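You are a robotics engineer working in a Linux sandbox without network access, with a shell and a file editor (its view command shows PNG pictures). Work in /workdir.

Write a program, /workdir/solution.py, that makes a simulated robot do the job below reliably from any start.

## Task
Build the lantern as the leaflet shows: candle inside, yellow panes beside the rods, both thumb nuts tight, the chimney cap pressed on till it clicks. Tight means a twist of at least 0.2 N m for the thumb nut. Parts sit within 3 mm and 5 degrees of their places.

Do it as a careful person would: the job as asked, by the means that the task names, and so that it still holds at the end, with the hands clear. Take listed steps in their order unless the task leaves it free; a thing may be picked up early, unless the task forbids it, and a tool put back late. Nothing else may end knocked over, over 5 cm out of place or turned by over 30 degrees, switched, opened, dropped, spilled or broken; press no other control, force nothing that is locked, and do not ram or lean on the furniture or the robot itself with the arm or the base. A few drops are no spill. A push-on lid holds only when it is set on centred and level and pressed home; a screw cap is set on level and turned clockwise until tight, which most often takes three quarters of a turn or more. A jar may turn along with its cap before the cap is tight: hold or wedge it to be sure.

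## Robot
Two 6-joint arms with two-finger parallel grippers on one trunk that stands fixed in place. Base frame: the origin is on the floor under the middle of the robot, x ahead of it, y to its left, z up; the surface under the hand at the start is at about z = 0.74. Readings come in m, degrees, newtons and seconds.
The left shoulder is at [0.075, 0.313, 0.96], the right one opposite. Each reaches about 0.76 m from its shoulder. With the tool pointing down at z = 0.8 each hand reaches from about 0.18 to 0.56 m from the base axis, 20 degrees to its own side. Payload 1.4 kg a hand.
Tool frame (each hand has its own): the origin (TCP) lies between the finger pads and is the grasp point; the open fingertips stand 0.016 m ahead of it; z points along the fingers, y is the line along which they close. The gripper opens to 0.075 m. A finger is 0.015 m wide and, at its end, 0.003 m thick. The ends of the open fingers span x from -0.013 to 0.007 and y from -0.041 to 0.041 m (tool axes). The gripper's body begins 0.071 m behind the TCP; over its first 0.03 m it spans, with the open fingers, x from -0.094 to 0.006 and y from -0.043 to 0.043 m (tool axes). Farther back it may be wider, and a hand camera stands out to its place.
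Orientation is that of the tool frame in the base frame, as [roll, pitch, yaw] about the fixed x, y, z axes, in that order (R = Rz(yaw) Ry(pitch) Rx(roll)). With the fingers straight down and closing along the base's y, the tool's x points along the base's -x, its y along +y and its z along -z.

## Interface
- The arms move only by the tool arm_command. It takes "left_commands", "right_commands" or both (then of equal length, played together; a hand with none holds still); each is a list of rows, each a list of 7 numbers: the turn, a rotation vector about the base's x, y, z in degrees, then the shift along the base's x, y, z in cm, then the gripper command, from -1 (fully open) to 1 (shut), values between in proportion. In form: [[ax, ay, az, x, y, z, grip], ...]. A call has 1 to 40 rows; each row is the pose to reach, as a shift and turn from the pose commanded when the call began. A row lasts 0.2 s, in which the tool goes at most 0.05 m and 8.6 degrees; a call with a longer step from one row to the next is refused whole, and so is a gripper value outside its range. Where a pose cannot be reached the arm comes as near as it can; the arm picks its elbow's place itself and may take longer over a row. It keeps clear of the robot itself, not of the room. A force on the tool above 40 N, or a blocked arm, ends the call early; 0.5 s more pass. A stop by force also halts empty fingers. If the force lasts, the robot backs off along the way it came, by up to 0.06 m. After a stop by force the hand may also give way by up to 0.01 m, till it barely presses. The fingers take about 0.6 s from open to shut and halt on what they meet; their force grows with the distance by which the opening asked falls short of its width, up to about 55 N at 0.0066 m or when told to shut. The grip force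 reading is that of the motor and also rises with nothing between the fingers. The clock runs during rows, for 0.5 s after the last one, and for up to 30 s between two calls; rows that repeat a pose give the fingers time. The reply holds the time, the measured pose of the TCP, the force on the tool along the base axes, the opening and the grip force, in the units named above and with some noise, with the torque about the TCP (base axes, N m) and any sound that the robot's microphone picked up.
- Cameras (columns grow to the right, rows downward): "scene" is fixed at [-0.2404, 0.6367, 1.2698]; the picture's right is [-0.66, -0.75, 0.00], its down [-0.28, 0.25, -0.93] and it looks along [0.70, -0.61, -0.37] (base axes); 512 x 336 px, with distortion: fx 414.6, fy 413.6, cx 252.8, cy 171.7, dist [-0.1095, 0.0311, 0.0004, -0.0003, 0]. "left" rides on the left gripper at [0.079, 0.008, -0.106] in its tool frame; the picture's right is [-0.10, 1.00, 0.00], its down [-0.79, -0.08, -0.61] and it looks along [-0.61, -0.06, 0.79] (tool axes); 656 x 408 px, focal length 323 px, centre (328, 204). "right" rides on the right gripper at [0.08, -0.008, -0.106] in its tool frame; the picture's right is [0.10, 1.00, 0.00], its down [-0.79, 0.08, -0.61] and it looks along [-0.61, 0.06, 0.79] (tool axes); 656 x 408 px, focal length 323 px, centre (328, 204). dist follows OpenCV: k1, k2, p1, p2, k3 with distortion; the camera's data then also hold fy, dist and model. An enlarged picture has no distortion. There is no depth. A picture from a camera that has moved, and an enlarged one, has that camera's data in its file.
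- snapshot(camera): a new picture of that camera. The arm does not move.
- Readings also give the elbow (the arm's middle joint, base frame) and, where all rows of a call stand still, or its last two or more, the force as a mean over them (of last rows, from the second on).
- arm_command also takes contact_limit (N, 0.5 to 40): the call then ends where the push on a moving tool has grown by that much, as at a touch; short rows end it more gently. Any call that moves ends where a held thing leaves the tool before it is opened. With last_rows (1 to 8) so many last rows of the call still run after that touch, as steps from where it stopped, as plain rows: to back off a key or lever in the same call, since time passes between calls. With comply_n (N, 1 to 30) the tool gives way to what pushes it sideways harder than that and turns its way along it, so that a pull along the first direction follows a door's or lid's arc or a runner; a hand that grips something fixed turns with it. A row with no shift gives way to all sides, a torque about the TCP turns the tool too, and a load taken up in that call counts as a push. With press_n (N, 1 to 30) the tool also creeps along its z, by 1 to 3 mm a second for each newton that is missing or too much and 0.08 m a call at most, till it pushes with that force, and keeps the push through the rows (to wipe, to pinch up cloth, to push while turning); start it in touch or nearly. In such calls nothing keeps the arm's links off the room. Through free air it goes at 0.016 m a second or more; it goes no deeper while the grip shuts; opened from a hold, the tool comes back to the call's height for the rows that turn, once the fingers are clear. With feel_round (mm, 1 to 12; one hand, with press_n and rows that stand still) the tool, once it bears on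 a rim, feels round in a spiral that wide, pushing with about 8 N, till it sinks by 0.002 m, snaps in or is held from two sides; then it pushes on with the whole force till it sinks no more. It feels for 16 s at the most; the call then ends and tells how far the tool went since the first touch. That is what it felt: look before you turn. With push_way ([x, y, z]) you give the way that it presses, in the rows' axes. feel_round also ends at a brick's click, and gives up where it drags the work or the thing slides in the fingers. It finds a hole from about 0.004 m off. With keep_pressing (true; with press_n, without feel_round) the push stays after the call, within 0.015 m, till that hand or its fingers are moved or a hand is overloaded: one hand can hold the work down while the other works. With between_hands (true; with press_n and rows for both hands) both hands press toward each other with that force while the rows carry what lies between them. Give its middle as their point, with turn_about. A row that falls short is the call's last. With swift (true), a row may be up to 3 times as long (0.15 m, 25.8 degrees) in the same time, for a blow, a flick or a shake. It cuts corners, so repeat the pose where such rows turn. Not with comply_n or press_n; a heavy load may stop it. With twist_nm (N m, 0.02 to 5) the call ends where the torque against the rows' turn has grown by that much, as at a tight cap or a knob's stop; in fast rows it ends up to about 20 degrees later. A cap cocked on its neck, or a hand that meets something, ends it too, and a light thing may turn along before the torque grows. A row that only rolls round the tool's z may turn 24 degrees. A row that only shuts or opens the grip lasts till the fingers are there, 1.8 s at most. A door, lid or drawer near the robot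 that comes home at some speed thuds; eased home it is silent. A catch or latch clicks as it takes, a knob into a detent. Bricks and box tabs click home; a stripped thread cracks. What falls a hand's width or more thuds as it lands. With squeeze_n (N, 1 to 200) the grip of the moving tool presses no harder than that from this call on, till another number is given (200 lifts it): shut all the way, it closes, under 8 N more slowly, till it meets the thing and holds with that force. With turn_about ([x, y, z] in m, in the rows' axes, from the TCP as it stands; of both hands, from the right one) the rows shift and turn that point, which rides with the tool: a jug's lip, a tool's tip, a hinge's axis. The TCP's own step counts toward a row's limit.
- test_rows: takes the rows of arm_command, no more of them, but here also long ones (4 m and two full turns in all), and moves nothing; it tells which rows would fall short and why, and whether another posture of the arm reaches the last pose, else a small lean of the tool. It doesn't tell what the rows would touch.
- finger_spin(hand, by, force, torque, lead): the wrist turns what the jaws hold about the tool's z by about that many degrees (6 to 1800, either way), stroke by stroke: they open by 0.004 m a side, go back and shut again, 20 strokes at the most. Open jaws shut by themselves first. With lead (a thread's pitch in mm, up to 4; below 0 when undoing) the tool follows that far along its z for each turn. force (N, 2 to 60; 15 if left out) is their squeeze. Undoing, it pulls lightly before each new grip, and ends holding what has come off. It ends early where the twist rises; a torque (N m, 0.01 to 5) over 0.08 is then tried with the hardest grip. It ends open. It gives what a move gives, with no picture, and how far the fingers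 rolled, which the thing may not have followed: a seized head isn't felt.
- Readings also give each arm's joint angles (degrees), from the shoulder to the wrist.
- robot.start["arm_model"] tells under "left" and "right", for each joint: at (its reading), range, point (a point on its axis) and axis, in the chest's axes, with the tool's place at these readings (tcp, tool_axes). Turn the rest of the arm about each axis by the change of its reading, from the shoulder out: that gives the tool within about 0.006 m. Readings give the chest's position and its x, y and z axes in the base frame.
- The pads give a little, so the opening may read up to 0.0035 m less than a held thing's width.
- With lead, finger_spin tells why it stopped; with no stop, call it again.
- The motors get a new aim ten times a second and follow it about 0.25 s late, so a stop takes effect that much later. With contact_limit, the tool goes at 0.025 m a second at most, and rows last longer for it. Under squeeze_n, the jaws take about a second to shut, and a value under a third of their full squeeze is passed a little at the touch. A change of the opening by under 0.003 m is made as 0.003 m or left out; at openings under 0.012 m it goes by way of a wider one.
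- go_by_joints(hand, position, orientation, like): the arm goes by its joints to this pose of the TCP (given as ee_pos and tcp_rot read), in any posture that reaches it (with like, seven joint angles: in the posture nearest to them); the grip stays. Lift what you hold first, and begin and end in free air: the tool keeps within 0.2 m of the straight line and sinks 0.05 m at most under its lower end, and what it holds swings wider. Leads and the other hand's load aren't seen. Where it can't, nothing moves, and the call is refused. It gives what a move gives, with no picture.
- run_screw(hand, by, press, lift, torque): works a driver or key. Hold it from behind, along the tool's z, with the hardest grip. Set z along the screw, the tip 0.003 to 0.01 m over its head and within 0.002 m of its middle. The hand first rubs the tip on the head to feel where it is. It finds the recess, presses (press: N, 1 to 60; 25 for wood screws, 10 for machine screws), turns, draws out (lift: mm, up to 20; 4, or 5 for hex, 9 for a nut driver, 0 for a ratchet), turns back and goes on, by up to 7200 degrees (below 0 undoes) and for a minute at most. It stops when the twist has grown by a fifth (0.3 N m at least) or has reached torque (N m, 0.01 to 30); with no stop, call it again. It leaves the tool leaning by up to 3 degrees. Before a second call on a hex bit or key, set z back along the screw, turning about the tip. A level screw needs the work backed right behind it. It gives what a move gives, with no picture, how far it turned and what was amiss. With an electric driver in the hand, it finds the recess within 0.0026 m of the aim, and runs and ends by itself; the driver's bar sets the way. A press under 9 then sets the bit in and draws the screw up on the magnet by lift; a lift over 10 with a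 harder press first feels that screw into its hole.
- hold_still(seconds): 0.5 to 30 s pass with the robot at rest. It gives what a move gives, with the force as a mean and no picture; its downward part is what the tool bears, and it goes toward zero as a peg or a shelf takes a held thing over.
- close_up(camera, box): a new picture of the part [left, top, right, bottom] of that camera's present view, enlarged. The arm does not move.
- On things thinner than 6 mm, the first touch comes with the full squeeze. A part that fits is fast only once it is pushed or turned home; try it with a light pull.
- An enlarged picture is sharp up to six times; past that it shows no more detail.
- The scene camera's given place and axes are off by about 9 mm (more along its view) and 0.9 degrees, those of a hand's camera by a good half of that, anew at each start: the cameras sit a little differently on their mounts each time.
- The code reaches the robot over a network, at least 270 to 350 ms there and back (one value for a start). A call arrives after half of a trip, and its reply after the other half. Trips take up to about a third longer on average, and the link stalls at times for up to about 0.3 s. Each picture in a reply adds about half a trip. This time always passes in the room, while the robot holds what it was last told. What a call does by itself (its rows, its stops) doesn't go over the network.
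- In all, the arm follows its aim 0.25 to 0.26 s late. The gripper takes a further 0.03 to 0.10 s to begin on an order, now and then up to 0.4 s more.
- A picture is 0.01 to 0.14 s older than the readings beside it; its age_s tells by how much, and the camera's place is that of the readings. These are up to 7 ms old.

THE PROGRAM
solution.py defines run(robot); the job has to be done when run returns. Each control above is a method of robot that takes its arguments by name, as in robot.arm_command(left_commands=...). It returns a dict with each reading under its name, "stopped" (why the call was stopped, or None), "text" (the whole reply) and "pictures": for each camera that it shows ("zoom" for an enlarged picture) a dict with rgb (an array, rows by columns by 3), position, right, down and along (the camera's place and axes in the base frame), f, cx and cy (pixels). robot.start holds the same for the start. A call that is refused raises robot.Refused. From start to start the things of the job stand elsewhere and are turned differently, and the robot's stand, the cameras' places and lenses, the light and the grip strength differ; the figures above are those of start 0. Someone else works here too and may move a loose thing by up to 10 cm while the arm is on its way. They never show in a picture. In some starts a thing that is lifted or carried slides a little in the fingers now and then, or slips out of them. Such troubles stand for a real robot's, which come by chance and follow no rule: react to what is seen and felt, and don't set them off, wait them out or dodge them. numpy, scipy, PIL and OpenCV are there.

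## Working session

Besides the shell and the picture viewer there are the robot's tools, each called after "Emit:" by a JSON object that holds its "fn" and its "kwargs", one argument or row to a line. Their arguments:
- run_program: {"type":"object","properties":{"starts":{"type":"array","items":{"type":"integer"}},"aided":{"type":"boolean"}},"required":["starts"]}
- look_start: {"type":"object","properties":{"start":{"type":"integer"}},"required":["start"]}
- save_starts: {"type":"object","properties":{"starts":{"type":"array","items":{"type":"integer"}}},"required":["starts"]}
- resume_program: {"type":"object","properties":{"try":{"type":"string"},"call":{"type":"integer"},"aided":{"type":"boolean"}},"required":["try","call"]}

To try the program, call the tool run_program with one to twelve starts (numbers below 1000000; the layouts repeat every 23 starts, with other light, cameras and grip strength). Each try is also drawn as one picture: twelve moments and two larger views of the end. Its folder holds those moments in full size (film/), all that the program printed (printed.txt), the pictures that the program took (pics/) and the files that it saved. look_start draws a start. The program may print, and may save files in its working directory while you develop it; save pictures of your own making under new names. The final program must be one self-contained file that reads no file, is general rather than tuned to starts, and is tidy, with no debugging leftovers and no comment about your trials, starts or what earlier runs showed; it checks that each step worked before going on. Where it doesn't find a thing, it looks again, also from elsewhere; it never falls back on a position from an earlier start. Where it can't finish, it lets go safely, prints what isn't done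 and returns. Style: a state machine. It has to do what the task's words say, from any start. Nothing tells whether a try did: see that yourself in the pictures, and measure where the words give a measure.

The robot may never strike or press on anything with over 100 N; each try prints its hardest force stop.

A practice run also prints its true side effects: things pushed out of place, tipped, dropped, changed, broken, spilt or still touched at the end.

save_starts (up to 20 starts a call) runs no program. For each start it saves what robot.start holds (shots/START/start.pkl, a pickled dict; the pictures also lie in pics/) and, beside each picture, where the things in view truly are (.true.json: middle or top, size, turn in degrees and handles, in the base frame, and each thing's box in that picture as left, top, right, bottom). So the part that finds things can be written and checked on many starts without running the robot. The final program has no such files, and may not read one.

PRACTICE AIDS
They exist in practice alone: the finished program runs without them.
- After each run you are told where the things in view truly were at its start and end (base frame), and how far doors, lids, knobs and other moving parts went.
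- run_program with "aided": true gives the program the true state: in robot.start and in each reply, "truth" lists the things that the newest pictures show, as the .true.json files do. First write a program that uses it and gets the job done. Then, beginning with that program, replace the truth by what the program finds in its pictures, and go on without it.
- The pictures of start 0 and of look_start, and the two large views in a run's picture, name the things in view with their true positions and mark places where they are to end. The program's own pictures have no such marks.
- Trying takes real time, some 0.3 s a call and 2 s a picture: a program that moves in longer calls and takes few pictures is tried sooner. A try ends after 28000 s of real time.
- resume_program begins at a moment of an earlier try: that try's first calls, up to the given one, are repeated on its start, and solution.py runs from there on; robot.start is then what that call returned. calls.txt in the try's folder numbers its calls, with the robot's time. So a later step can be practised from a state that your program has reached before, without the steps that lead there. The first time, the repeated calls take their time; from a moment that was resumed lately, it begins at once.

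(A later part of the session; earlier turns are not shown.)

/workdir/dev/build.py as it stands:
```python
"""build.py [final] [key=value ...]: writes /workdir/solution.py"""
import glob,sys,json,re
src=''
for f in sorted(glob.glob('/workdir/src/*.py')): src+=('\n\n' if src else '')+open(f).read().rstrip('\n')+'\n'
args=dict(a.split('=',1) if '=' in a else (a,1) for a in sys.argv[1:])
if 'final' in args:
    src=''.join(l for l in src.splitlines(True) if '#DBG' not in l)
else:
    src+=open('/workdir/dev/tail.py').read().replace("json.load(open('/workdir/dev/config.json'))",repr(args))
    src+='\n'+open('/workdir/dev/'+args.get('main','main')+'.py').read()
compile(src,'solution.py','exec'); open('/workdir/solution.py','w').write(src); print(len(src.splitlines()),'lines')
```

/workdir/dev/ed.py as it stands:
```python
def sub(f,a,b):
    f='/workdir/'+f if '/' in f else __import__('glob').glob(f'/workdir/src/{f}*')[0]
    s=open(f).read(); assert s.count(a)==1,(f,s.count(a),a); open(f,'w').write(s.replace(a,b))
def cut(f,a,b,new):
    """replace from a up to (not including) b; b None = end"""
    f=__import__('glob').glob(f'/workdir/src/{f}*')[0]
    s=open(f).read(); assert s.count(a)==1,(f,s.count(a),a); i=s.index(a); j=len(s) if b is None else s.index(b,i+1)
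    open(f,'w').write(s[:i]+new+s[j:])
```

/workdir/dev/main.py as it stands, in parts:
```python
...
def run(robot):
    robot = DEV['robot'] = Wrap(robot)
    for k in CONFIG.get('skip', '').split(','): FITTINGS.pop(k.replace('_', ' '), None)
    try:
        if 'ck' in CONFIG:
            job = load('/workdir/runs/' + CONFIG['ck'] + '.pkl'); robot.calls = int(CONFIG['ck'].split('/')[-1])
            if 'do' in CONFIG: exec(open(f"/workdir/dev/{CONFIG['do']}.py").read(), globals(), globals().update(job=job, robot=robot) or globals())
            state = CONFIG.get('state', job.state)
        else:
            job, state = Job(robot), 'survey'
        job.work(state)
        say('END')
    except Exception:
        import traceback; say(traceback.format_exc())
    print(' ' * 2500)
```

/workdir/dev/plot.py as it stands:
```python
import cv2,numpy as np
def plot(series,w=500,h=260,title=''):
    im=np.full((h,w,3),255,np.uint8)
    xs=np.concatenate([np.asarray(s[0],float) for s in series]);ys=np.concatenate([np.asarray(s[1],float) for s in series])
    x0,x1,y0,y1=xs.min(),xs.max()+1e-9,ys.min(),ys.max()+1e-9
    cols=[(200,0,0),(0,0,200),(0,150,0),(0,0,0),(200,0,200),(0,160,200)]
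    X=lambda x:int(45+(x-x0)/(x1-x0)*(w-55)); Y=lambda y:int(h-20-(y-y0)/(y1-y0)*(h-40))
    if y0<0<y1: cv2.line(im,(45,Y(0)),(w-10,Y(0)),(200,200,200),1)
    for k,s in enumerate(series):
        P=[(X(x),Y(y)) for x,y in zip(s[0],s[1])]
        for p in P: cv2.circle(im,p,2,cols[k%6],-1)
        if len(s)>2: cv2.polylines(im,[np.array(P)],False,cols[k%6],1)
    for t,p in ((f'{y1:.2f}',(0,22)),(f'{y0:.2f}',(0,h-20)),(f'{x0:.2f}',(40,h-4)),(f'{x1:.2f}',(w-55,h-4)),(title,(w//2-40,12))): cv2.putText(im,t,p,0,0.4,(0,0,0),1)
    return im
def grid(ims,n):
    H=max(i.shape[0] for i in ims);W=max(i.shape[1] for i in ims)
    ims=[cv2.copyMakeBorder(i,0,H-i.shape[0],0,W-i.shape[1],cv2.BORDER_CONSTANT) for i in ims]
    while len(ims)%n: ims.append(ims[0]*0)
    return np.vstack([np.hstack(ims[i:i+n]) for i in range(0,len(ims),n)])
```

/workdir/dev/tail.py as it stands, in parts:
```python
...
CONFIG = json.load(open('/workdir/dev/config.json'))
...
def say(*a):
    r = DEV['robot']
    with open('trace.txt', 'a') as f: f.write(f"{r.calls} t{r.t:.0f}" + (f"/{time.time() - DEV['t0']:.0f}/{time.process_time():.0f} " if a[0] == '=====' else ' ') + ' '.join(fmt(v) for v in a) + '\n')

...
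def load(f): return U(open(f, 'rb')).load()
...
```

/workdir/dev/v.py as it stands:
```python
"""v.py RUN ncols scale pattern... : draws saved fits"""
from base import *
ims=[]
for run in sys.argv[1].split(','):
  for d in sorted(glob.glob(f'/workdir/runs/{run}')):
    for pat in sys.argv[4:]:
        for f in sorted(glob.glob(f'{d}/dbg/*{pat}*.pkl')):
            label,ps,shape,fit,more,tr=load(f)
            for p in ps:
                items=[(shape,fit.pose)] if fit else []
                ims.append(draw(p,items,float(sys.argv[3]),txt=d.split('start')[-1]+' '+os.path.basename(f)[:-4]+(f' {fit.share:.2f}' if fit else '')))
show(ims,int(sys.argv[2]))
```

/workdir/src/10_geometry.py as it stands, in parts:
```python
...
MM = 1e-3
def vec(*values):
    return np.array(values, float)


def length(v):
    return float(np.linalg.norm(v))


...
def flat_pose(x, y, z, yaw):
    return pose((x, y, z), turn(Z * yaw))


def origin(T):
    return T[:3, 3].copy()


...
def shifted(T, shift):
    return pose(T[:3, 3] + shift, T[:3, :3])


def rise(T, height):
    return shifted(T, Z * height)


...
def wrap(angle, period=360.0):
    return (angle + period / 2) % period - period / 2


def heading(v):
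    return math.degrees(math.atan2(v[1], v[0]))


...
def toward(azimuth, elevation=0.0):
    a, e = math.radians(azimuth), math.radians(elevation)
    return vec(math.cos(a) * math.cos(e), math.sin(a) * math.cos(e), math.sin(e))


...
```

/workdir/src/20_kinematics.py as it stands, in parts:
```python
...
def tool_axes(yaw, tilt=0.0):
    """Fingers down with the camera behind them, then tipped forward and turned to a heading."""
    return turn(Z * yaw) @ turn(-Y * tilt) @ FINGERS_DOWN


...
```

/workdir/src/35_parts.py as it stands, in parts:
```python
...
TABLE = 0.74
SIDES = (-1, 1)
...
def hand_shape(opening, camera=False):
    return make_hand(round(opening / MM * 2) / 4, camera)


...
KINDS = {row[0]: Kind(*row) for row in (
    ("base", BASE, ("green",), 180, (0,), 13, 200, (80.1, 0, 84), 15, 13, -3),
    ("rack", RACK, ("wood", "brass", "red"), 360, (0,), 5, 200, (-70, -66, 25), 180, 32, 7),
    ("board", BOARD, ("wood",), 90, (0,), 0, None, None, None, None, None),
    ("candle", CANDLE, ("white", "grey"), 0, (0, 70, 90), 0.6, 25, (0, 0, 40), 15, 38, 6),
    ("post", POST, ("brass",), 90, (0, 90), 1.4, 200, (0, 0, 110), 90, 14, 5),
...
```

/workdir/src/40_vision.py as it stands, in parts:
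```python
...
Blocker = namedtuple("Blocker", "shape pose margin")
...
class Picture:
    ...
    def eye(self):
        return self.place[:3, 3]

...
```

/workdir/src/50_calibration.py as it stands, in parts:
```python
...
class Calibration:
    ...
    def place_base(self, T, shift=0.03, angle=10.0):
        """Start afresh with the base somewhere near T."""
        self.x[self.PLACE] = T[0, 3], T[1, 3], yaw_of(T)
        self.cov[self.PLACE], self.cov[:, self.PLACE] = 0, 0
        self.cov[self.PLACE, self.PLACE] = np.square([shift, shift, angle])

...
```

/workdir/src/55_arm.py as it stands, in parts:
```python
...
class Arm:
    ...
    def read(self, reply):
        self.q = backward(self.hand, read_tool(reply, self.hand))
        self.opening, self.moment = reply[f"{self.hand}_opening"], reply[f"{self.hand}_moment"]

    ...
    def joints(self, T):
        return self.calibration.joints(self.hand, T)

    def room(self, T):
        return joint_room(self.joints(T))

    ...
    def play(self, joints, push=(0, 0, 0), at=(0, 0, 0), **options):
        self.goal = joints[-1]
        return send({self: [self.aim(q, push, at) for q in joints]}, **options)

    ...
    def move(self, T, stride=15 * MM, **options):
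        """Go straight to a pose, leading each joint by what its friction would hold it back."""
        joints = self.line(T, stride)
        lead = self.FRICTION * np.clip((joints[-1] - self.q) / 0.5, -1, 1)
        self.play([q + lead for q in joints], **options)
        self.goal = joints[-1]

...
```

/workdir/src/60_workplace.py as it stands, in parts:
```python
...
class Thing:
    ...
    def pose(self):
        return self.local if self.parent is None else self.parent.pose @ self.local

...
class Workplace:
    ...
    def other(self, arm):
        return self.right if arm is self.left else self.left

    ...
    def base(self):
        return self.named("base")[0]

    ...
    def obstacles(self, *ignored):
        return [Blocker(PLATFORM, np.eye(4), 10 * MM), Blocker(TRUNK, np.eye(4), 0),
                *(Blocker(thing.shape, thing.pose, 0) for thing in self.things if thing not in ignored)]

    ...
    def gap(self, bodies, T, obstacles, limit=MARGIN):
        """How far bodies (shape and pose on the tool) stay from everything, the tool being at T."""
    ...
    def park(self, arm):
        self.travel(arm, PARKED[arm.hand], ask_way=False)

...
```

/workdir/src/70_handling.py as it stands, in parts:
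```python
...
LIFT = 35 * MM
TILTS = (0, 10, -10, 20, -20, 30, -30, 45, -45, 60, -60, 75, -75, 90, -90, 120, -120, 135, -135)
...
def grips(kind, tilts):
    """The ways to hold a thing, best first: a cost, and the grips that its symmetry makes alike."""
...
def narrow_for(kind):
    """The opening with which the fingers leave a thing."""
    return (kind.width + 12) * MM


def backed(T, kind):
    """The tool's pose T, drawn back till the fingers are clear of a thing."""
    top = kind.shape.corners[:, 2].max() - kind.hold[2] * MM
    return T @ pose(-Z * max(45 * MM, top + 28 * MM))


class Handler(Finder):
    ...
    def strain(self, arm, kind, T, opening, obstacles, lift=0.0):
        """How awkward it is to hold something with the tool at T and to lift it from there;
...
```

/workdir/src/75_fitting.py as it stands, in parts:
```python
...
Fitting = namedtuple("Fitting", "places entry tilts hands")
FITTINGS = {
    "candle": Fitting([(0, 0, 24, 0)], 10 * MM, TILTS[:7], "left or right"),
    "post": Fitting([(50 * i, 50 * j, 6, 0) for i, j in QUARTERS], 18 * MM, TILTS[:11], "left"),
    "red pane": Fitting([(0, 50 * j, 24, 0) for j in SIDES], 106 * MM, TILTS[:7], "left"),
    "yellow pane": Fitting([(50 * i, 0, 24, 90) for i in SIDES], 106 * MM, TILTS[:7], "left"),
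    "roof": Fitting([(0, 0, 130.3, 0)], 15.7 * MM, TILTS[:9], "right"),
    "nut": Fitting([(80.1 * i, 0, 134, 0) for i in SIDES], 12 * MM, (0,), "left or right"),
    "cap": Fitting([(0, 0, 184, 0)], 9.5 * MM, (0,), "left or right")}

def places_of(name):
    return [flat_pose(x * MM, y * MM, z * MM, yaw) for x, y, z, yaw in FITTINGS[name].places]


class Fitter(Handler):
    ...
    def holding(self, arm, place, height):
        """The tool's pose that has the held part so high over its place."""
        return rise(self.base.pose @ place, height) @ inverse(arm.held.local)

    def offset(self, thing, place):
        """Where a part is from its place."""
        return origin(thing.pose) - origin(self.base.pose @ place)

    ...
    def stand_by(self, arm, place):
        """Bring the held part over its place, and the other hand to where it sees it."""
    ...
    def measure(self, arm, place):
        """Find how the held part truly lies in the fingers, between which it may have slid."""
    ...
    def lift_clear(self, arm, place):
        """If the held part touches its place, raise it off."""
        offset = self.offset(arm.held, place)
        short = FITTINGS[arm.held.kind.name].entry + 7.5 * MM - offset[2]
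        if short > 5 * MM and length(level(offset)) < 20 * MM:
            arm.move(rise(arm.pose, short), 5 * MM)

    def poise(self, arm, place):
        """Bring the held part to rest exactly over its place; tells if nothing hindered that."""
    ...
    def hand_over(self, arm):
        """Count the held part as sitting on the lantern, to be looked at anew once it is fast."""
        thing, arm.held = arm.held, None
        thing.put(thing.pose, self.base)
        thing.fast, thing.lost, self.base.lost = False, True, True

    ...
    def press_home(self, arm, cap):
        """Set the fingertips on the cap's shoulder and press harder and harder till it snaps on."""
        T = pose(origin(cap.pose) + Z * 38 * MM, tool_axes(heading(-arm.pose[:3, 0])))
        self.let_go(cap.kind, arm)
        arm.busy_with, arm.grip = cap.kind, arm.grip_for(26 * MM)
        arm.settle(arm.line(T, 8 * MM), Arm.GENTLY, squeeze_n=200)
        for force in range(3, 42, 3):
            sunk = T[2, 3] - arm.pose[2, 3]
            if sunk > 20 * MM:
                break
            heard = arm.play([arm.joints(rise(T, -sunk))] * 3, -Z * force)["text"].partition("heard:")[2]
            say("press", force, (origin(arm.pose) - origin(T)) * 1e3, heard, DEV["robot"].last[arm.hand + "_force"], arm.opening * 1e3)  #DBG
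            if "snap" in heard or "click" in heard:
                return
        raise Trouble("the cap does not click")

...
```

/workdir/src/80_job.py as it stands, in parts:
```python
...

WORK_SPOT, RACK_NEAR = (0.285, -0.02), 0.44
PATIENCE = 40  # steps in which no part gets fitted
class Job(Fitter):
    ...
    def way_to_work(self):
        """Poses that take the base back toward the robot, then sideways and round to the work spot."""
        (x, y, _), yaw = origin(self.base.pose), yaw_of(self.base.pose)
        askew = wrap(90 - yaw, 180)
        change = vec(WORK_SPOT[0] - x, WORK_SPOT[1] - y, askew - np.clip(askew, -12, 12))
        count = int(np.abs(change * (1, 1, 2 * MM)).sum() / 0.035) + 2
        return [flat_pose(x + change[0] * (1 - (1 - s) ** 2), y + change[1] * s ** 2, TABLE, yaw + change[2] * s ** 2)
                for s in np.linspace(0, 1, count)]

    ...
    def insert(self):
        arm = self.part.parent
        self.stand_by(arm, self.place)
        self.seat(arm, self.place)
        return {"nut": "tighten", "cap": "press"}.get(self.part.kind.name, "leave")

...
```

```bash
cd /workdir/dev; cat > p1.py <<'E'
from base import *
j=load('/workdir/runs/034_start159/ck/724.pkl')
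order=list(FITTINGS)
allthings=list(j.things)
name='yellow pane'; kind=KINDS[name]; f=FITTINGS[name]; a=j.left
for x,y,yaw in ((0.285,-0.02,104),(0.285,-0.02,96)):
  j.calibration.place_base(flat_pose(x,y,TABLE,yaw))
  place=places_of(name)[0]; target=j.base.pose@place
  j.things=[t for t in allthings if t.kind.name=='base' or t.fitted and order.index(t.kind.name)<=order.index(name) and not (t.kind.name==name and length(origin(t.local)-origin(place))<.02)]
  there=[*j.obstacles(),Blocker(kind.shape,target,0)]
  print(yaw)
  for tilt in (0,10,-10,15,-15,20,-20,25,-25,30,-30,40,-40):
    cost,alike=grips(kind,(tilt,))[0]
    for G in alike:
        T=target@G; Ps=(T,backed(T,kind),rise(T,f.entry+LIFT/2))
        r=[a.room(P) for P in Ps]
        if min(r)>-4: print('  ',tilt,np.round(r,1),a.joints(Ps[2]).round(0),round(j.strain(a,kind,T,narrow_for(kind),there,f.entry+LIFT/2),1),[round(j.gap([(hand_shape(narrow_for(kind), True), np.eye(4))],P,there,.012)*1e3,1) for P in Ps])
E
timeout 550 python3 p1.py
```

```text
104
   -10 [18.1 18.1  1. ] [-65.  35.  61.  86.   8. -99.] inf [np.float64(3.1), 12.0, 12.0]
   15 [25.5 16.9 -3. ] [-56.  41.  48.  90.  12.  71.] inf [np.float64(5.3), 12.0, 12.0]
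   -15 [17.2 15.7  3.8] [-67.  34.  65.  83.  13. -97.] 10.7 [np.float64(1.9), 12.0, 12.0]
   20 [26.2 19.4  0.2] [-58.  38.  53.  87.  17.  73.] inf [np.float64(5.2), np.float64(11.1), 12.0]
   -20 [15.4 13.4  6.4] [-68.  33.  68.  81.  18. -96.] inf [np.float64(-1.4), 12.0, 12.0]
   25 [24.3 21.6  3. ] [-59.  36.  56.  84.  22.  74.] 8.1 [np.float64(4.7), np.float64(10.3), 12.0]
   -25 [13.7 11.2  8.7] [-70.  33.  70.  78.  23. -94.] inf [np.float64(-3.7), np.float64(11.6), 12.0]
   30 [22.4 19.5  5.6] [-61.  35.  60.  81.  27.  76.] inf [np.float64(-3.9), np.float64(8.3), 12.0]
   -30 [12.1  9.1 10.8] [-72.  32.  73.  76.  28. -93.] inf [np.float64(-5.7), np.float64(4.2), 12.0]
   40 [18.6 14.8 10.1] [-65.  32.  66.  77.  37.  78.] inf [np.float64(-25.6), np.float64(1.0), 12.0]
   -40 [9.4 5.4 9.6] [-74.  33.  77.  72.  38. -90.] inf [np.float64(-10.0), np.float64(-16.2), np.float64(11.9)]
96
   0 [ 7.   7.  -3.8] [ -62.   36.   58.   91.   -2. -110.] inf [np.float64(4.5), 12.0, 12.0]
   -10 [10.6 11.5  4.5] [ -65.   31.   67.   83.    7. -107.] 8.2 [np.float64(3.1), 12.0, 12.0]
   15 [27.3 19.8  0.2] [-57.  39.  52.  87.  11.  64.] inf [np.float64(5.3), 12.0, 12.0]
   -15 [12.1 13.7  8.2] [ -67.   30.   71.   79.   12. -105.] 8.6 [np.float64(1.9), 12.0, 12.0]
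   20 [25.5 23.4  4.4] [-58.  36.  57.  83.  16.  65.] 6.1 [np.float64(5.2), np.float64(11.1), 12.0]
   -20 [13.6 12.8 11.6] [ -69.   28.   75.   75.   17. -104.] inf [np.float64(-1.4), 12.0, 12.0]
   25 [23.7 21.3  8.3] [-60.  33.  62.  79.  21.  66.] 5.9 [np.float64(2.9), np.float64(10.3), 12.0]
   -25 [13.1 10.5 13.3] [ -71.   27.   79.   72.   22. -102.] inf [np.float64(-3.7), np.float64(11.6), 12.0]
   30 [21.8 18.9 12. ] [-62.  31.  66.  75.  26.  67.] inf [np.float64(-6.3), np.float64(8.3), 12.0]
   -30 [11.5  8.4 11.7] [ -72.   27.   82.   69.   27. -101.] inf [np.float64(-5.7), np.float64(4.1), 12.0]
   40 [18.  14.2 18.2] [-66.  27.  74.  68.  36.  69.] inf [np.float64(-25.9), np.float64(3.0), 12.0]
   -40 [8.6 4.5 8.8] [-75.  26.  87.  63.  37. -99.] inf [np.float64(-14.4), np.float64(-24.5), np.float64(4.2)]
```

```bash
cd /workdir; cat dev/tail.py | head -70; grep -n 'def toward' -A4 src/10_geometry.py; grep -n '^def ' src/10_geometry.py
```

```text
# ---------------------------------------------------------------- development only
import pickle, os, json, time, sys, io
np.set_printoptions(precision=4, suppress=True, linewidth=200)
CONFIG = json.load(open('/workdir/dev/config.json'))
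DEV = {'t0': time.time()}

class Wrap:
    def __init__(s, r):
        s.r, s.start, s.calls, s.Refused, s.truth, s.last = r, r.start, 0, r.Refused, r.start.get('truth'), r.start
        s.t = r.start.get('t', 0)
    def __getattr__(s, name):
        if name.startswith('__'): raise AttributeError(name)
        def call(**kw):
            s.calls += 1
            rep = getattr(s.r, name)(**kw)
            if 't' in rep: s.t = rep['t']; s.last = rep
            if rep.get('truth'): s.truth = rep['truth']
            with open('replies.txt', 'a') as f:
                f.write(f"#{s.calls} {name} " + str({k: (len(v) if k.endswith('commands') else v) for k, v in kw.items()}) + ' ' + ' | '.join(
                    l for l in rep['text'].split('\n') if not any(w in l for w in ('elbow', 'chest', 'allow a turn'))) [:900] + '\n')
            return rep
        return call

class Quiet(tuple):
    def __str__(s): return ""

def fmt(v):
    if isinstance(v, np.ndarray) and v.shape == (4, 4): return f"[{(origin(v)*1e3).round(1)} yaw {yaw_of(v):.1f} lean {lean_of(v):.1f}]"
    if isinstance(v, np.ndarray) and v.shape == (6,): return str((v * [1e3, 1e3, 1e3, 1, 1, 1]).round(2))
    if isinstance(v, float): return f"{v:.4g}"
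    return str(v)

def say(*a):
    r = DEV['robot']
    with open('trace.txt', 'a') as f: f.write(f"{r.calls} t{r.t:.0f}" + (f"/{time.time() - DEV['t0']:.0f}/{time.process_time():.0f} " if a[0] == '=====' else ' ') + ' '.join(fmt(v) for v in a) + '\n')

class P(pickle.Pickler):
    def persistent_id(s, o):
        if isinstance(o, Wrap): return 'robot'
        if isinstance(o, Kind): return 'kind:' + o.name
        if isinstance(o, (Shape, type)) or (callable(o) and getattr(o, '__module__', None) == __name__ and not hasattr(o, '__self__')):
            for k, v in globals().items():
                if v is o: return 'g:' + k
        return None
class U(pickle.Unpickler):
    def persistent_load(s, k):
        return DEV.get('robot') if k == 'robot' else KINDS[k[5:]] if k.startswith('kind:') else globals()[k[2:]]
def dump(o, f):
    with open(f, 'wb') as h: P(h).dump(o)
def load(f): return U(open(f, 'rb')).load()
Picture.__getstate__ = lambda s: dict(data=dict(rgb=cv2.imencode('.png', s.rgb)[1], f=s.f, cx=s.centre[0] + .5, cy=s.centre[1] + .5), place=s.place, slack=s.slack,
                                      blockers=s.blockers, clear=cv2.imencode('.png', s.clear)[1], tag=getattr(s, 'tag', None))
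def _set(s, d):
    d['data']['rgb'] = cv2.imdecode(d['data']['rgb'], 1); s.__init__(d['data'], d['place'], d['slack'])
    s.blockers, s.clear, s.tag = d['blockers'], cv2.imdecode(d['clear'], 0), d['tag']
Picture.__setstate__ = _set
Shape.__getstate__ = lambda s: {k: getattr(s, k) for k in ('lines', 'circles', 'cones', 'solids', 'smooth')}
Shape.smooth = False

def note(label, pictures, shape, fit, *more):
    if 'robot' not in DEV: return
    n = DEV['robot'].calls
    say(label, *((f"share {fit.share:.2f} n {fit.count}", fit.pose) if fit else ('none',)), *more)
    os.makedirs('dbg', exist_ok=True)
    dump((label, pictures, shape, fit, more, DEV['robot'].truth), f"dbg/{n:03d}_{label.replace(' ', '_')}.pkl")

def checkpoint(job, name):
    os.makedirs('ck', exist_ok=True)
104:def toward(azimuth, elevation=0.0):
105-    a, e = math.radians(azimuth), math.radians(elevation)
106-    return vec(math.cos(a) * math.cos(e), math.sin(a) * math.cos(e), math.sin(e))
107-
108-
8:def vec(*values):
12:def length(v):
16:def unit(v):
20:def level(v):
25:def turn(rotvec):
30:def turn_of(R):
35:def pose(p=(0, 0, 0), R=None):
43:def flat_pose(x, y, z, yaw):
47:def origin(T):
51:def inverse(T):
55:def apply(T, points):
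59:def shifted(T, shift):
63:def rise(T, height):
67:def turned(T, R, about):
72:def nudged(T, step):
77:def step_between(A, B):
83:def between(A, B, share):
87:def near(A, B, shift, angle):
92:def wrap(angle, period=360.0):
96:def heading(v):
100:def yaw_of(T):
104:def toward(azimuth, elevation=0.0):
109:def angle_between(a, b):
113:def lean_of(T):
117:def swing(a, b):
125:def spread(shift, angle):
```

```bash
cd /workdir; python3 - <<'E'
import sys
sys.path.insert(0,'/workdir/dev')
from ed import *
sub('75','''    "red pane": Fitting([(0, 50 * j, 24, 0) for j in SIDES], 106 * MM, TILTS[:7], "left"),
    "yellow pane": Fitting([(50 * i, 0, 24, 90) for i in SIDES], 106 * MM, TILTS[:7], "left"),
''','''    "red pane": Fitting([(0, 50 * j, 24, 0) for j in SIDES], 106 * MM, range(-30, 31, 5), "left"),
    "yellow pane": Fitting([(50 * i, 0, 24, 90) for i in SIDES], 106 * MM, range(-30, 31, 5), "left"),
''')
sub('75','''9.5 * MM, (0,), "left or right")}''','''9.5 * MM, TILTS[:3], "left or right")}''')
sub('75','''        T = pose(origin(cap.pose) + Z * 38 * MM, tool_axes(heading(-arm.pose[:3, 0])))
''','''        headings = heading(-arm.pose[:3, 0]) + np.arange(-90, 91, 10)
        T = max((pose(origin(cap.pose) + Z * 38 * MM, tool_axes(yaw)) for yaw in headings), key=arm.room)
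''')
sub('80','''        arm = self.part.parent
        self.hand_over(arm)
        self.press_home''','''        arm = self.part.parent
        self.park(self.other(arm))
        self.hand_over(arm)
        self.press_home''')
sub('80','''        askew = wrap(90 - yaw, 180)
        change = vec(WORK_SPOT[0] - x, WORK_SPOT[1] - y, askew - np.clip(askew, -12, 12))
''','''        askew = wrap(WORK_SPOT[2] - yaw, 180)
        change = vec(WORK_SPOT[0] - x, WORK_SPOT[1] - y, askew - np.clip(askew, -10, 10))
''')
sub('80','WORK_SPOT, RACK_NEAR = (0.285, -0.02), 0.44','WORK_SPOT, RACK_NEAR = (0.285, -0.015, 87), 0.44')
sub('dev/main.py','''        say('END')
''','''        if 'after' in CONFIG: exec(open(f"/workdir/dev/{CONFIG['after']}.py").read(), globals().update(job=job, robot=robot) or globals())
        say('END')
''')
E
cat > dev/exp1.py <<'E'
arm = job.part.parent; place = job.place; thing = arm.held; entry = 12 * MM
job.stand_by(arm, place); job.measure(arm, place)
k = 0
for deep, radii in ((6, (3, 5, 7)), (10, (4, 6, 8)), (4, (3, 5, 7))):
    for size in (1.5, 2.2, 3.0, 3.0, 3.6):
        k += 1
        bias = toward(137.5 * k) * size * MM
        P = shifted(place, bias)
        job.poise(arm, P)
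        arm.move(job.holding(arm, P, entry - deep * MM), 2.5 * MM)
        say('EXP', deep, size, 'lowered', job.offset(thing, place) * 1e3)
        T = job.holding(arm, P, entry - deep * MM)
        for radius in radii:
            if job.offset(thing, place)[2] < entry - 3 * MM: break
            path = []
            for part in range(1 if k % 5 else 3):
                angles = range(0, 360, 30) if k % 5 else range(120 * part, 120 * part + 120, 30)
                arm.play([arm.joints(shifted(T, toward(a) * radius * MM)) for a in angles])
                path.append((job.offset(thing, place) * 1e3).round(1))
            say('   circle', radius, *path)
        arm.move(T, 3 * MM)
        say('   centred', job.offset(thing, place) * 1e3)
        job.measure(arm, place)
        say('   seen', job.offset(thing, place) * 1e3)
        job.lift_clear(arm, place)
E
python3 dev/build.py setbacks=3 skip=candle,post,red_pane,yellow_pane until=insert:nut after=exp1
```

```text
2438 lines
```

Emit:
{"fn": "run_program", "kwargs": {
  "starts": [138,146],
  "aided": true
}}

```text
start 138: the program ran to its end; ended at 286 s after 106 calls; force stops 0; side effects: lamp nut is still touched; picture: runs/035_start138/film.png
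truly, at the start (base frame, m): lantern base middle [0.486, 0.076, 0.813], turned -106.0 degrees; grooved post middle [0.592, 0.258, 0.812], turned -90.0 degrees; grooved post middle [0.546, 0.258, 0.812], turned -90.0 degrees; grooved post middle [0.5, 0.258, 0.812], turned -90.0 degrees; grooved post middle [0.454, 0.257, 0.812], turned -90.0 degrees; red glass pane middle [0.589, 0.364, 0.802], turned -90.0 degrees; red glass pane middle [0.543, 0.364, 0.802], turned -90.0 degrees; yellow glass pane middle [0.501, 0.364, 0.802], turned -90.0 degrees; yellow glass pane middle [0.455, 0.363, 0.802], turned -90.0 degrees; pillar candle middle [0.371, -0.104, 0.77], turned -67.0 degrees; lantern roof middle [0.603, -0.239, 0.781], turned -95.0 degrees; thumb nut middle [0.39, -0.193, 0.747], turned 150.0 degrees; thumb nut middle [0.491, -0.257, 0.757], turned 85.0 degrees; chimney cap middle [0.479, -0.353, 0.757], turned 7.0 degrees; square parts board middle [0.568, -0.236, 0.745], turned -95.0 degrees; teal t-shirt middle [0.503, 0.589, 0.772], its own corners (two of the hem, then the upper outer ends) [[0.424, 0.585, 0.741], [0.496, 0.593, 0.741], [0.552, 0.491, 0.741], [0.448, 0.666, 0.741]], the middle of its top edge [0.587, 0.566, 0.745], 20% lying open
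truly, at the end (base frame, m): lantern base middle [0.281, -0.013, 0.813], turned -100.0 degrees; grooved post middle [0.592, 0.258, 0.812], turned -90.0 degrees; grooved post middle [0.546, 0.258, 0.812], turned -90.0 degrees; grooved post middle [0.5, 0.258, 0.812], turned -90.0 degrees; grooved post middle [0.454, 0.257, 0.812], turned -90.0 degrees; red glass pane middle [0.589, 0.364, 0.802], turned -90.0 degrees; red glass pane middle [0.543, 0.364, 0.802], turned -90.0 degrees; yellow glass pane middle [0.501, 0.364, 0.802], turned -90.0 degrees; yellow glass pane middle [0.455, 0.363, 0.802], turned -90.0 degrees; pillar candle middle [0.371, -0.104, 0.77], turned -67.0 degrees; lantern roof middle [0.28, -0.014, 0.901], turned -100.0 degrees; thumb nut middle [0.295, 0.066, 0.888], turned 107.0 degrees; thumb nut middle [0.491, -0.257, 0.757], turned 85.0 degrees; chimney cap middle [0.479, -0.353, 0.757], turned 7.0 degrees; pane stand middle [0.522, 0.324, 0.757], turned -90.0 degrees; square parts board middle [0.568, -0.236, 0.745], turned -95.0 degrees

start 146: the program ran to its end; ended at 338 s after 131 calls; force stops 1, the hardest at 40 N; side effects: lamp nut is still touched; picture: runs/035_start146/film.png
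truly, at the start (base frame, m): lantern base middle [0.506, -0.074, 0.813], turned -76.0 degrees; grooved post middle [0.563, 0.137, 0.812], turned -104.0 degrees; grooved post middle [0.518, 0.149, 0.812], turned -104.0 degrees; grooved post middle [0.473, 0.16, 0.812], turned -104.0 degrees; grooved post middle [0.429, 0.171, 0.812], turned -104.0 degrees; red glass pane middle [0.587, 0.241, 0.802], turned -104.0 degrees; red glass pane middle [0.542, 0.252, 0.802], turned -104.0 degrees; yellow glass pane middle [0.501, 0.262, 0.802], turned -104.0 degrees; yellow glass pane middle [0.456, 0.273, 0.802], turned -104.0 degrees; pillar candle middle [0.485, -0.23, 0.78], turned 90.0 degrees; lantern roof middle [0.605, -0.326, 0.781], turned 95.0 degrees; thumb nut middle [0.422, -0.277, 0.747], turned -50.0 degrees; thumb nut middle [0.485, -0.337, 0.757], turned 90.0 degrees; chimney cap middle [0.523, -0.458, 0.752], turned -180.0 degrees; teal t-shirt middle [0.503, 0.489, 0.772], its own corners (two of the hem, then the upper outer ends) [[0.424, 0.485, 0.741], [0.496, 0.493, 0.741], [0.552, 0.391, 0.741], [0.448, 0.566, 0.741]], the middle of its top edge [0.587, 0.466, 0.745], 20% lying open; square parts board middle [0.56, -0.31, 0.745], turned -90.0 degrees
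truly, at the end (base frame, m): lantern base middle [0.283, -0.016, 0.813], turned -84.0 degrees; grooved post middle [0.563, 0.137, 0.812], turned -104.0 degrees; grooved post middle [0.518, 0.149, 0.812], turned -104.0 degrees; grooved post middle [0.473, 0.16, 0.812], turned -104.0 degrees; grooved post middle [0.429, 0.171, 0.812], turned -104.0 degrees; red glass pane middle [0.587, 0.241, 0.802], turned -104.0 degrees; red glass pane middle [0.542, 0.252, 0.802], turned -104.0 degrees; yellow glass pane middle [0.501, 0.262, 0.802], turned -104.0 degrees; yellow glass pane middle [0.456, 0.273, 0.802], turned -104.0 degrees; pillar candle middle [0.492, -0.232, 0.78], turned 96.0 degrees; lantern roof middle [0.284, -0.016, 0.901], turned 96.0 degrees; thumb nut middle [0.424, -0.284, 0.75], turned -43.0 degrees; thumb nut middle [0.282, 0.065, 0.894], turned -122.0 degrees; chimney cap middle [0.523, -0.458, 0.752], turned -180.0 degrees; pane stand middle [0.512, 0.218, 0.757], turned -104.0 degrees; teal t-shirt middle [0.503, 0.489, 0.772], its own corners (two of the hem, then the upper outer ends) [[0.424, 0.485, 0.741], [0.496, 0.493, 0.741], [0.552, 0.391, 0.741], [0.448, 0.566, 0.741]], the middle of its top edge [0.587, 0.466, 0.745], 20% lying open
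```

```bash
cd /workdir; for s in 138 146; do echo == $s; grep -v 'anchor\|slide' runs/035_start$s/trace.txt | sed -n '/===== insert/,$p' | cut -c1-200 | tail -42; done; grep -n 'TROUBLE' runs/035_start146/trace.txt | cut -c1-250
```

```text
== 138
73 t196/204/48 ===== insert 
77 t207 observe roof share 0.97 n 990 [[282.4 -13.7 893.9] yaw 80.3 lean 1.5] [-0.35 -1.22 -1.99  0.41  0.34  0.35] vs truth [0.2 0.5 0.2] tilt 1 
78 t213 poised [-0.8304 -0.4977 -5.2787]
79 t216 poised [-1.0448 -1.0148 -0.7235]
80 t220 poised [ 0.3363 -0.2913  0.9211]
81 t222 lowered [ 0.2528 -0.3295  5.123 ] [-0.06, 0.2, -0.13, 0.1, 0.01, 0.11]
83 t222 observe roof share 0.97 n 1005 [[283.7 -13.  876.7] yaw 79.7 lean 0.1] [ 0.13  0.4   0.37  0.   -0.16  0.09] vs truth [ 0.8 -0.2  1. ] tilt 0 
84 t227 pushed [-0.459  -0.5353 -0.1251] [0.01, -0.45, -0.55, 0.9, 0.01, 0.09]
84 t227/245/57 ===== leave 
89 t232 observe roof share 0.95 n 1233 [[283.7 -13.7 870.4] yaw 79.7 lean 0.1] [-0.86  0.08  0.14  0.09 -0.02  0.12] vs truth [0.8 0.1 0.7] tilt 0 
89 t232/252/58 ===== choose 
89 t232/252/59 ===== fetch nut
91 t242 refresh nut share 0.89 n 137 [[ 391.8 -194.3  740.9] yaw -0.0 lean 0.1] [-1.59 -0.49 -1.15 -0.07  0.11 -0.01]
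92 t247 at grasp [-1.56 -0.59 -0.89 -0.11 -0.22  0.23]
94 t250 shut 0.0249 [-0.7   0.02 -0.42 -0.12 -0.11 -0.07]
95 t252/267/61 ===== insert 
99 t263 observe nut share 0.99 n 74 [[302.1  65.8 902.1] yaw -40.2 lean 0.5] [ 0.1   0.38 -1.35 -0.17  0.45  0.  ] vs truth [ 0.5 -0.4 -0.4] tilt 0 
100 t272 poised [ 0.7942  0.2207 -1.4785]
101 t275 poised [ 0.1538 -0.364  -0.4092]
102 t277 EXP 6 1.5 lowered [-1.1938 -1.1402 11.1396]
103 t280    circle 3 [ 1.7 -0.8  9.4]
104 t284    circle 5 [ 2.2 -1.5  5.7]
105 t285    centred [-0.344  -0.0711  5.4935]
106 t285 Traceback (most recent call last):
  File "solution.py", line 2434, in run
    if 'after' in CONFIG: exec(open(f"/workdir/dev/{CONFIG['after']}.py").read(), globals().update(job=job, robot=robot) or globals())
                          ~~~~^^^^^^^^^^^^^^^^^^^^^^^^^^^^^^^^^^^^^^^^^^^^^^^^^^^^^^^^^^^^^^^^^^^^^^^^^^^^^^^^^^^^^^^^^^^^^^^^^^^^^^^^
  File "<string>", line 23, in <module>
  File "solution.py", line 1962, in measure
    T = self.observe(arm, thing, place, [spread(1.5 * MM, 1) + sliding * much for much in (1, 16)])
  File "solution.py", line 1935, in observe
    ~~~~~~~~~~~^^^^^^^^^^^^^^^^^^^^^^
    ~~~~^^^^^^^^^^^^^^^^^^^^^^^^^^^^^^^^^^^^^^^^^^^^^^^^^^^^^^^^^^^^^^^^^^^^^^^^^^^^^^^^^^^^^^^^^^^^^^^^^^^^^^^^^
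  File "solution.py", line 2397, in note
    dump((label, pictures, shape, fit, more, DEV['robot'].truth), f"dbg/{n:03d}_{label.replace(' ', '_')}.pkl")
    ~~~~^^^^^^^^^^^^^^^^^^^^^^^^^^^^^^^^^^^^^^^^^^^^^^^^^^^^^^^^^^^^^^^^^^^^^^^^^^^^^^^^^^^^^^^^^^^^^^^^^^^^^^^
  File "solution.py", line 2381, in dump
    with open(f, 'wb') as h: P(h).dump(o)
                             ~^^^
TypeError: 'numpy.ndarray' object is not callable

== 146
100 t254/267/56 ===== choose 
100 t254/267/56 ===== fetch nut
102 t258 refresh nut share 0.87 n 156 [[ 420.1 -275.7  739.1] yaw 0.1 lean 0.2] [ 0.09  0.42  0.76  0.08 -0.03  0.02]
103 t263 at grasp [ -1.89   0.2  -12.11  -0.02  -0.13  -0.38]
105 t265 shut 0 [-4.66  1.71 -9.63 -0.35 -1.04 -0.19]
105 t265 TROUBLE fetch the fingers missed the nut
105 t265/276/56 ===== recover 
108 t270/281/57 ===== find 
110 t274 candidates ['nut'] [(0.13, [428.0, -283.0, 752.0]), (0.13, [723.0, 117.0, 752.0])]
114 t281 identify nut share 0.96 n 286 [[ 417.9 -278.7  744.6] yaw -79.0 lean 42.5]  [(0.96, 'nut', 42), (0.71, 'nut', 43), (0.39, 'nut', 29), (0.37, 'nut', 91), (0.36, 'nut', 25)]
114 t281 found nut [[ 417.9 -278.7  744.6] yaw -72.4 lean 42.5]
114 t281/291/59 ===== choose 
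114 t281/292/59 ===== fetch nut
116 t290 refresh nut share 0.86 n 164 [[ 483.8 -334.3  749.4] yaw 0.1 lean 0.1] [ 1.22  1.56  0.78 -0.25 -0.03  0.06]
117 t295 at grasp [-0.84 -0.97 -0.02  0.12 -0.32 -0.12]
119 t297 shut 0.0234 [ 0.72 -0.24  0.45 -0.05  0.37  0.19]
120 t299/306/60 ===== insert 
124 t319 observe nut share 0.94 n 59 [[273.7  63.5 897.2] yaw 155.6 lean 0.2] [-0.3   1.3   0.34 -0.27  0.28 -0.  ] vs truth [-0.1 -0.2 -0.3] tilt 0 
125 t324 poised [0.3655 0.1221 1.919 ]
126 t326 EXP 6 1.5 lowered [-0.0185  0.1234 10.7078]
127 t330    circle 3 [ 1.4  1.4 11. ]
128 t333    circle 5 [ 3.   1.  10.9]
129 t336    circle 7 [ 8.  -1.1 11.1]
130 t338    centred [ 5.3812  0.5539 11.0303]
131 t338 Traceback (most recent call last):
  File "solution.py", line 2434, in run
    if 'after' in CONFIG: exec(open(f"/workdir/dev/{CONFIG['after']}.py").read(), globals().update(job=job, robot=robot) or globals())
                          ~~~~^^^^^^^^^^^^^^^^^^^^^^^^^^^^^^^^^^^^^^^^^^^^^^^^^^^^^^^^^^^^^^^^^^^^^^^^^^^^^^^^^^^^^^^^^^^^^^^^^^^^^^^^
  File "<string>", line 23, in <module>
  File "solution.py", line 1962, in measure
    T = self.observe(arm, thing, place, [spread(1.5 * MM, 1) + sliding * much for much in (1, 16)])
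  File "solution.py", line 1935, in observe
    ~~~~~~~~~~~^^^^^^^^^^^^^^^^^^^^^^
    ~~~~^^^^^^^^^^^^^^^^^^^^^^^^^^^^^^^^^^^^^^^^^^^^^^^^^^^^^^^^^^^^^^^^^^^^^^^^^^^^^^^^^^^^^^^^^^^^^^^^^^^^^^^^^
  File "solution.py", line 2397, in note
    dump((label, pictures, shape, fit, more, DEV['robot'].truth), f"dbg/{n:03d}_{label.replace(' ', '_')}.pkl")
    ~~~~^^^^^^^^^^^^^^^^^^^^^^^^^^^^^^^^^^^^^^^^^^^^^^^^^^^^^^^^^^^^^^^^^^^^^^^^^^^^^^^^^^^^^^^^^^^^^^^^^^^^^^^
  File "solution.py", line 2381, in dump
    with open(f, 'wb') as h: P(h).dump(o)
                             ~^^^
TypeError: 'numpy.ndarray' object is not callable

72:97 t248 TROUBLE fetch stopped in row 1 (right hand): the force on the tool passed its limit at 40 N (the readings are from after the stop); the commanded pose is now the measured one
80:105 t265 TROUBLE fetch the fingers missed the nut
```

```bash
cd /workdir; grep -v 'slide' runs/035_start146/trace.txt | sed -n '1,80p' | grep -v 'anchor' | cut -c1-220; sed -n '95,103p' runs/035_start146/replies.txt | sed 's/left_ee_pos.*right_ee_pos/right_ee_pos/' | cut -c1-420; ls runs/035_start146/dbg | tail -30 | tr '\n' ' '
```

```text
0 t0/0/1 ===== survey 
1 t0 fingers share 0.92 n 156 [[ 4.1 -0.8 -7. ] yaw -0.1 lean 0.1]
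2 t0 fingers share 0.39 n 156 [[  6.3  -2.  -15.2] yaw 0.0 lean 0.1]
5 t7 large base share 0.96 n 322 [[ 492.3 -104.7  738.3] yaw 98.7 lean 1.7]
23 t48/35/7 ===== find 
25 t50 large rack share 0.86 n 754 [[511.2 212.  738.9] yaw -14.8 lean 0.3]
26 t50 redness [0.13, 0.28, 1.24, 1.53] [np.float64(-0.069), np.float64(-0.023), np.float64(0.023), np.float64(0.069)]
28 t68 large roof share 0.86 n 223 [[ 600.5 -331.   750.4] yaw 94.6 lean 0.0]
29 t68 large board share 1.00 n 89 [[ 558.9 -315.6  737.3] yaw -0.7 lean 0.3]
30 t68 candidates ['cap', 'nut'] [(0.51, [517.0, -462.0, 752.0]), (0.49, [481.0, -341.0, 758.0]), (0.28, [419.0, -280.0, 750.0])]
34 t85 identify cap share 0.99 n 251 [[ 519.7 -456.5  737.6] yaw -0.0 lean 0.3]  [(1.02, 'cap', 0), (0.76, 'cap', 10), (0.75, 'cap', 179), (0.67, 'cap', 14), (0.57, 'cap', 31)]
34 t85 found cap [[ 519.7 -456.5  737.6] yaw -0.0 lean 0.3]
38 t95 identify nut share 0.94 n 263 [[ 482.5 -335.8  748.6] yaw 0.0 lean 0.3]  [(0.97, 'nut', 0), (0.69, 'nut', 180), (0.41, 'nut', 53), (0.4, 'nut', 59), (0.39, 'nut', 76)]
38 t95 found nut [[ 482.5 -335.8  748.6] yaw 0.0 lean 0.3]
42 t104 identify nut share 0.95 n 263 [[ 419.4 -279.1  737.5] yaw 0.0 lean 0.3]  [(0.98, 'nut', 0), (0.71, 'nut', 180), (0.38, 'nut', 55), (0.37, 'nut', 32), (0.37, 'cap', 0)]
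42 t104 found nut [[ 419.4 -279.1  737.5] yaw 0.0 lean 0.3]
42 t104/105/36 ===== choose 
42 t104/105/36 ===== draw_base 
47 t134 at grasp [-0.28  0.3   0.25  0.11 -0.05 -0.07]
49 t137 shut 0.0126 [-0.35  0.03  0.29  0.11 -0.05 -0.07]
50 t142 at grasp [ 0.43 -1.47 -0.63  0.02  0.11  0.22]
52 t145 shut 0.0126 [ 0.05 -0.45 -0.16 -0.08  0.1   0.22]
71 t181/189/45 ===== choose 
71 t181/191/47 ===== fetch roof
73 t189 refresh roof share 0.96 n 465 [[ 600.9 -324.3  750. ] yaw 95.0 lean 0.4] [ 6.61 -1.02 -0.42  0.34 -0.24  0.42]
74 t194 at grasp [-0.89  0.76 -0.3  -0.02 -0.24  0.2 ]
76 t197 shut 0.0294 [-0.78  0.47 -0.36  0.08 -0.24  0.2 ]
77 t199/207/47 ===== insert 
81 t209 observe roof share 0.97 n 912 [[280.1 -16.3 893.8] yaw 96.5 lean 1.8] [ 0.8  -2.35 -0.36  0.39  0.19  0.25] vs truth [0.1 0.5 0.1] tilt 2 
82 t215 poised [-4.1847 -2.6265 -3.5454]
83 t218 poised [-0.6775 -1.9047 -1.3932]
84 t221 poised [ 0.5886  0.5247 -0.3039]
85 t224 lowered [0.8561 0.1104 4.9172] [-0.01, 0.13, 0.07, -0.29, -0.11, 0.27]
87 t224 observe roof share 0.97 n 971 [[281.1 -16.1 875.6] yaw 96.4 lean 0.2] [ 0.15  0.42  0.04 -0.03 -0.27  0.11] vs truth [0.2 0.1 0.9] tilt 0 
88 t227 pushed [ 1.0372  0.9129 -0.1782] [0.07, -0.27, -0.72, 0.67, -0.2, 0.18]
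88 t227/243/53 ===== leave 
93 t232 observe roof share 0.96 n 1080 [[282.  -16.2 870.6] yaw 96.3 lean 0.1] [-0.08 -1.22  0.25  0.03 -0.04  0.15] vs truth [ 0.3 -0.   0.9] tilt 0 
93 t232/249/54 ===== choose 
93 t232/250/54 ===== fetch nut
95 t242 refresh nut share 0.86 n 149 [[ 420.  -276.1  738.4] yaw 0.1 lean 0.2] [ 0.68  3.01  0.92 -0.07 -0.11  0.08]
96 t246 at grasp [ -1.64   0.91 -14.78  -0.36  -0.71  -0.02]
97 t248 TROUBLE fetch stopped in row 1 (right hand): the force on the tool passed its limit at 40 N (the readings are from after the stop); the commanded pose is now the measured one
97 t248/262/56 ===== recover 
100 t254/267/56 ===== find 
100 t254/267/56 ===== choose 
100 t254/267/56 ===== fetch nut
102 t258 refresh nut share 0.87 n 156 [[ 420.1 -275.7  739.1] yaw 0.1 lean 0.2] [ 0.09  0.42  0.76  0.08 -0.03  0.02]
103 t263 at grasp [ -1.89   0.2  -12.11  -0.02  -0.13  -0.38]
105 t265 shut 0 [-4.66  1.71 -9.63 -0.35 -1.04 -0.19]
105 t265 TROUBLE fetch the fingers missed the nut
105 t265/276/56 ===== recover 
108 t270/281/57 ===== find 
110 t274 candidates ['nut'] [(0.13, [428.0, -283.0, 752.0]), (0.13, [723.0, 117.0, 752.0])]
114 t281 identify nut share 0.96 n 286 [[ 417.9 -278.7  744.6] yaw -79.0 lean 42.5]  [(0.96, 'nut', 42), (0.71, 'nut', 43), (0.39, 'nut', 29), (0.37, 'nut', 91), (0.36, 'nut', 25)]
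114 t281 found nut [[ 417.9 -278.7  744.6] yaw -72.4 lean 42.5]
114 t281/291/59 ===== choose 
114 t281/292/59 ===== fetch nut
116 t290 refresh nut share 0.86 n 164 [[ 483.8 -334.3  749.4] yaw 0.1 lean 0.1] [ 1.22  1.56  0.78 -0.25 -0.03  0.06]
117 t295 at grasp [-0.84 -0.97 -0.02  0.12 -0.32 -0.12]
119 t297 shut 0.0234 [ 0.72 -0.24  0.45 -0.05  0.37  0.19]
120 t299/306/60 ===== insert 
#95 close_up {'camera': 'right', 'box': [210.1699264422333, 38.46310947009019, 428.83659310889993, 174.4631094700902]} 3.00 times; it has an f, cx and cy of its own
#96 arm_command {'right_commands': 15} t: 246.5 | right_ee_pos: [0.4244, -0.2748, 0.7792] | right_tcp_rot: [-178.4, -2.4, 175.3] | right_force: [-1.8, -1.8, 7.1] | right_moment: [0.23, -0.36, -0.04] | right_opening: 0.0471 | right_gripper_force: 0.1 | right_joint angles: [3.6, 44.4, 0.0, 90.8, 47.5, 91.2, 8.3]
#97 arm_command {'right_commands': 1, 'squeeze_n': 30} t: 247.7 | right_ee_pos: [0.4232, -0.2756, 0.7782] | right_tcp_rot: [-178.7, -3.0, 175.2] | right_force: [0.3, -0.1, -0.2] | right_moment: [-0.02, 0.06, -0.01] | right_opening: 0.0369 | right_gripper_force: 0.1 | right_joint angles: [3.3, 44.7, 0.0, 90.6, 47.9, 90.9, 8.1] | stops so far: 1, the hardest at 40 N | stopped in row 1 (right hand): the force on the too
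#98 arm_command {'right_commands': 2} t: 250.4 | right_ee_pos: [0.4255, -0.2752, 0.777] | right_tcp_rot: [-178.8, -2.4, 175.3] | right_force: [0.0, -0.5, -0.3] | right_mean force: [-0.43, -0.04, 0.01] | right_moment: [0.03, 0.02, -0.04] | right_opening: 0.0003 | right_gripper_force: 0.1 | right_joint angles: [3.3, 44.7, 0.0, 90.7, 47.1, 90.9, 8.0] | stops so far: 1, the hardest at 40 N
#99 arm_command {'right_commands': 1} t: 251.9 | right_ee_pos: [0.4271, -0.275, 0.7768] | right_tcp_rot: [-178.7, -2.0, 175.2] | right_force: [0.7, -0.2, 1.4] | right_moment: [0.08, -0.01, -0.01] | right_opening: 0.0372 | right_gripper_force: 0.1 | right_joint angles: [3.4, 44.8, 0.0, 90.6, 46.8, 91.0, 8.2] | stops so far: 1, the hardest at 40 N
#100 arm_command {'right_commands': 6} t: 254.0 | right_ee_pos: [0.4274, -0.276, 0.8214] | right_tcp_rot: [-178.8, -1.7, 175.4] | right_force: [0.0, 0.3, -1.1] | right_moment: [0.0, -0.09, 0.04] | right_opening: 0.0372 | right_gripper_force: 0.1 | right_joint angles: [3.3, 39.8, 0.0, 87.9, 54.1, 91.0, 7.9] | stops so far: 1, the hardest at 40 N
#101 arm_command {'right_commands': 14} t: 258.1 | right_ee_pos: [0.4242, -0.2759, 0.8044] | right_tcp_rot: [-178.7, -2.8, -169.8] | right_force: [8.1, 1.2, -1.3] | right_moment: [-0.04, 0.01, 0.07] | right_opening: 0.0471 | right_gripper_force: 0.0 | right_joint angles: [5.1, 41.7, 0.0, 89.1, 51.8, 91.6, -5.1] | stops so far: 1, the hardest at 40 N
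#102 close_up {'camera': 'right', 'box': [213.83868979824484, 50.75105448223357, 432.5053564649115, 186.75105448223357]} 3.00 times; it has an f, cx and cy of its own
#103 arm_command {'right_commands': 15} t: 262.6 | right_ee_pos: [0.4237, -0.275, 0.7737] | right_tcp_rot: [-178.9, -3.3, -169.3] | right_force: [-2.3, -0.2, 6.3] | right_moment: [0.16, -0.34, 0.11] | right_opening: 0.0471 | right_gripper_force: 0.6 | right_joint angles: [5.2, 45.4, 0.0, 90.5, 47.3, 91.4, -5.5] | stops so far: 1, the hardest at 40 N
018_anchor.pkl 020_anchor.pkl 022_anchor.pkl 025_large_rack.pkl 028_large_roof.pkl 029_large_board.pkl 034_identify_cap.pkl 038_identify_nut.pkl 042_identify_nut.pkl 044_anchor.pkl 046_anchor.pkl 071_anchor.pkl 073_refresh_roof.pkl 080_anchor.pkl 081_anchor.pkl 081_observe_roof.pkl 086_anchor.pkl 087_anchor.pkl 087_observe_roof.pkl 092_anchor.pkl 093_anchor.pkl 093_observe_roof.pkl 095_refresh_nut.pkl 102_refresh_nut.pkl 114_identify_nut.pkl 116_refresh_nut.pkl 123_anchor.pkl 124_anchor.pkl 124_observe_nut.pkl 131_anchor.pkl 
```

```bash
cd /workdir; grep -h 'fingers share' runs/03[1-5]_start*/trace.txt | awk '{print $5}' | sort | tr '\n' ' '; python3 dev/v.py 035_start146 2 1 001_fingers 002_fingers
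```

```text
0.39 0.46 0.46 0.49 0.76 0.89 0.89 0.89 0.90 0.91 0.91 0.92 0.92 0.92 0.92 0.92 0.92 0.92 0.92 0.92 0.92 0.93 0.93 0.93 0.93 0.93 0.93 0.93 0.93 0.93 0.93 0.93 0.93 0.94 0.94 0.94 0.94 0.94 0.94 0.94 0.94 0.94 0.94 0.94 0.95 0.95 0.95 0.95 0.95 0.96 0.96 0.96 0.96 0.96 0.96 0.96 0.96 0.96 0.97 0.97 0.97 0.97 0.97 0.97 0.97 0.97 0.98 0.98 
```

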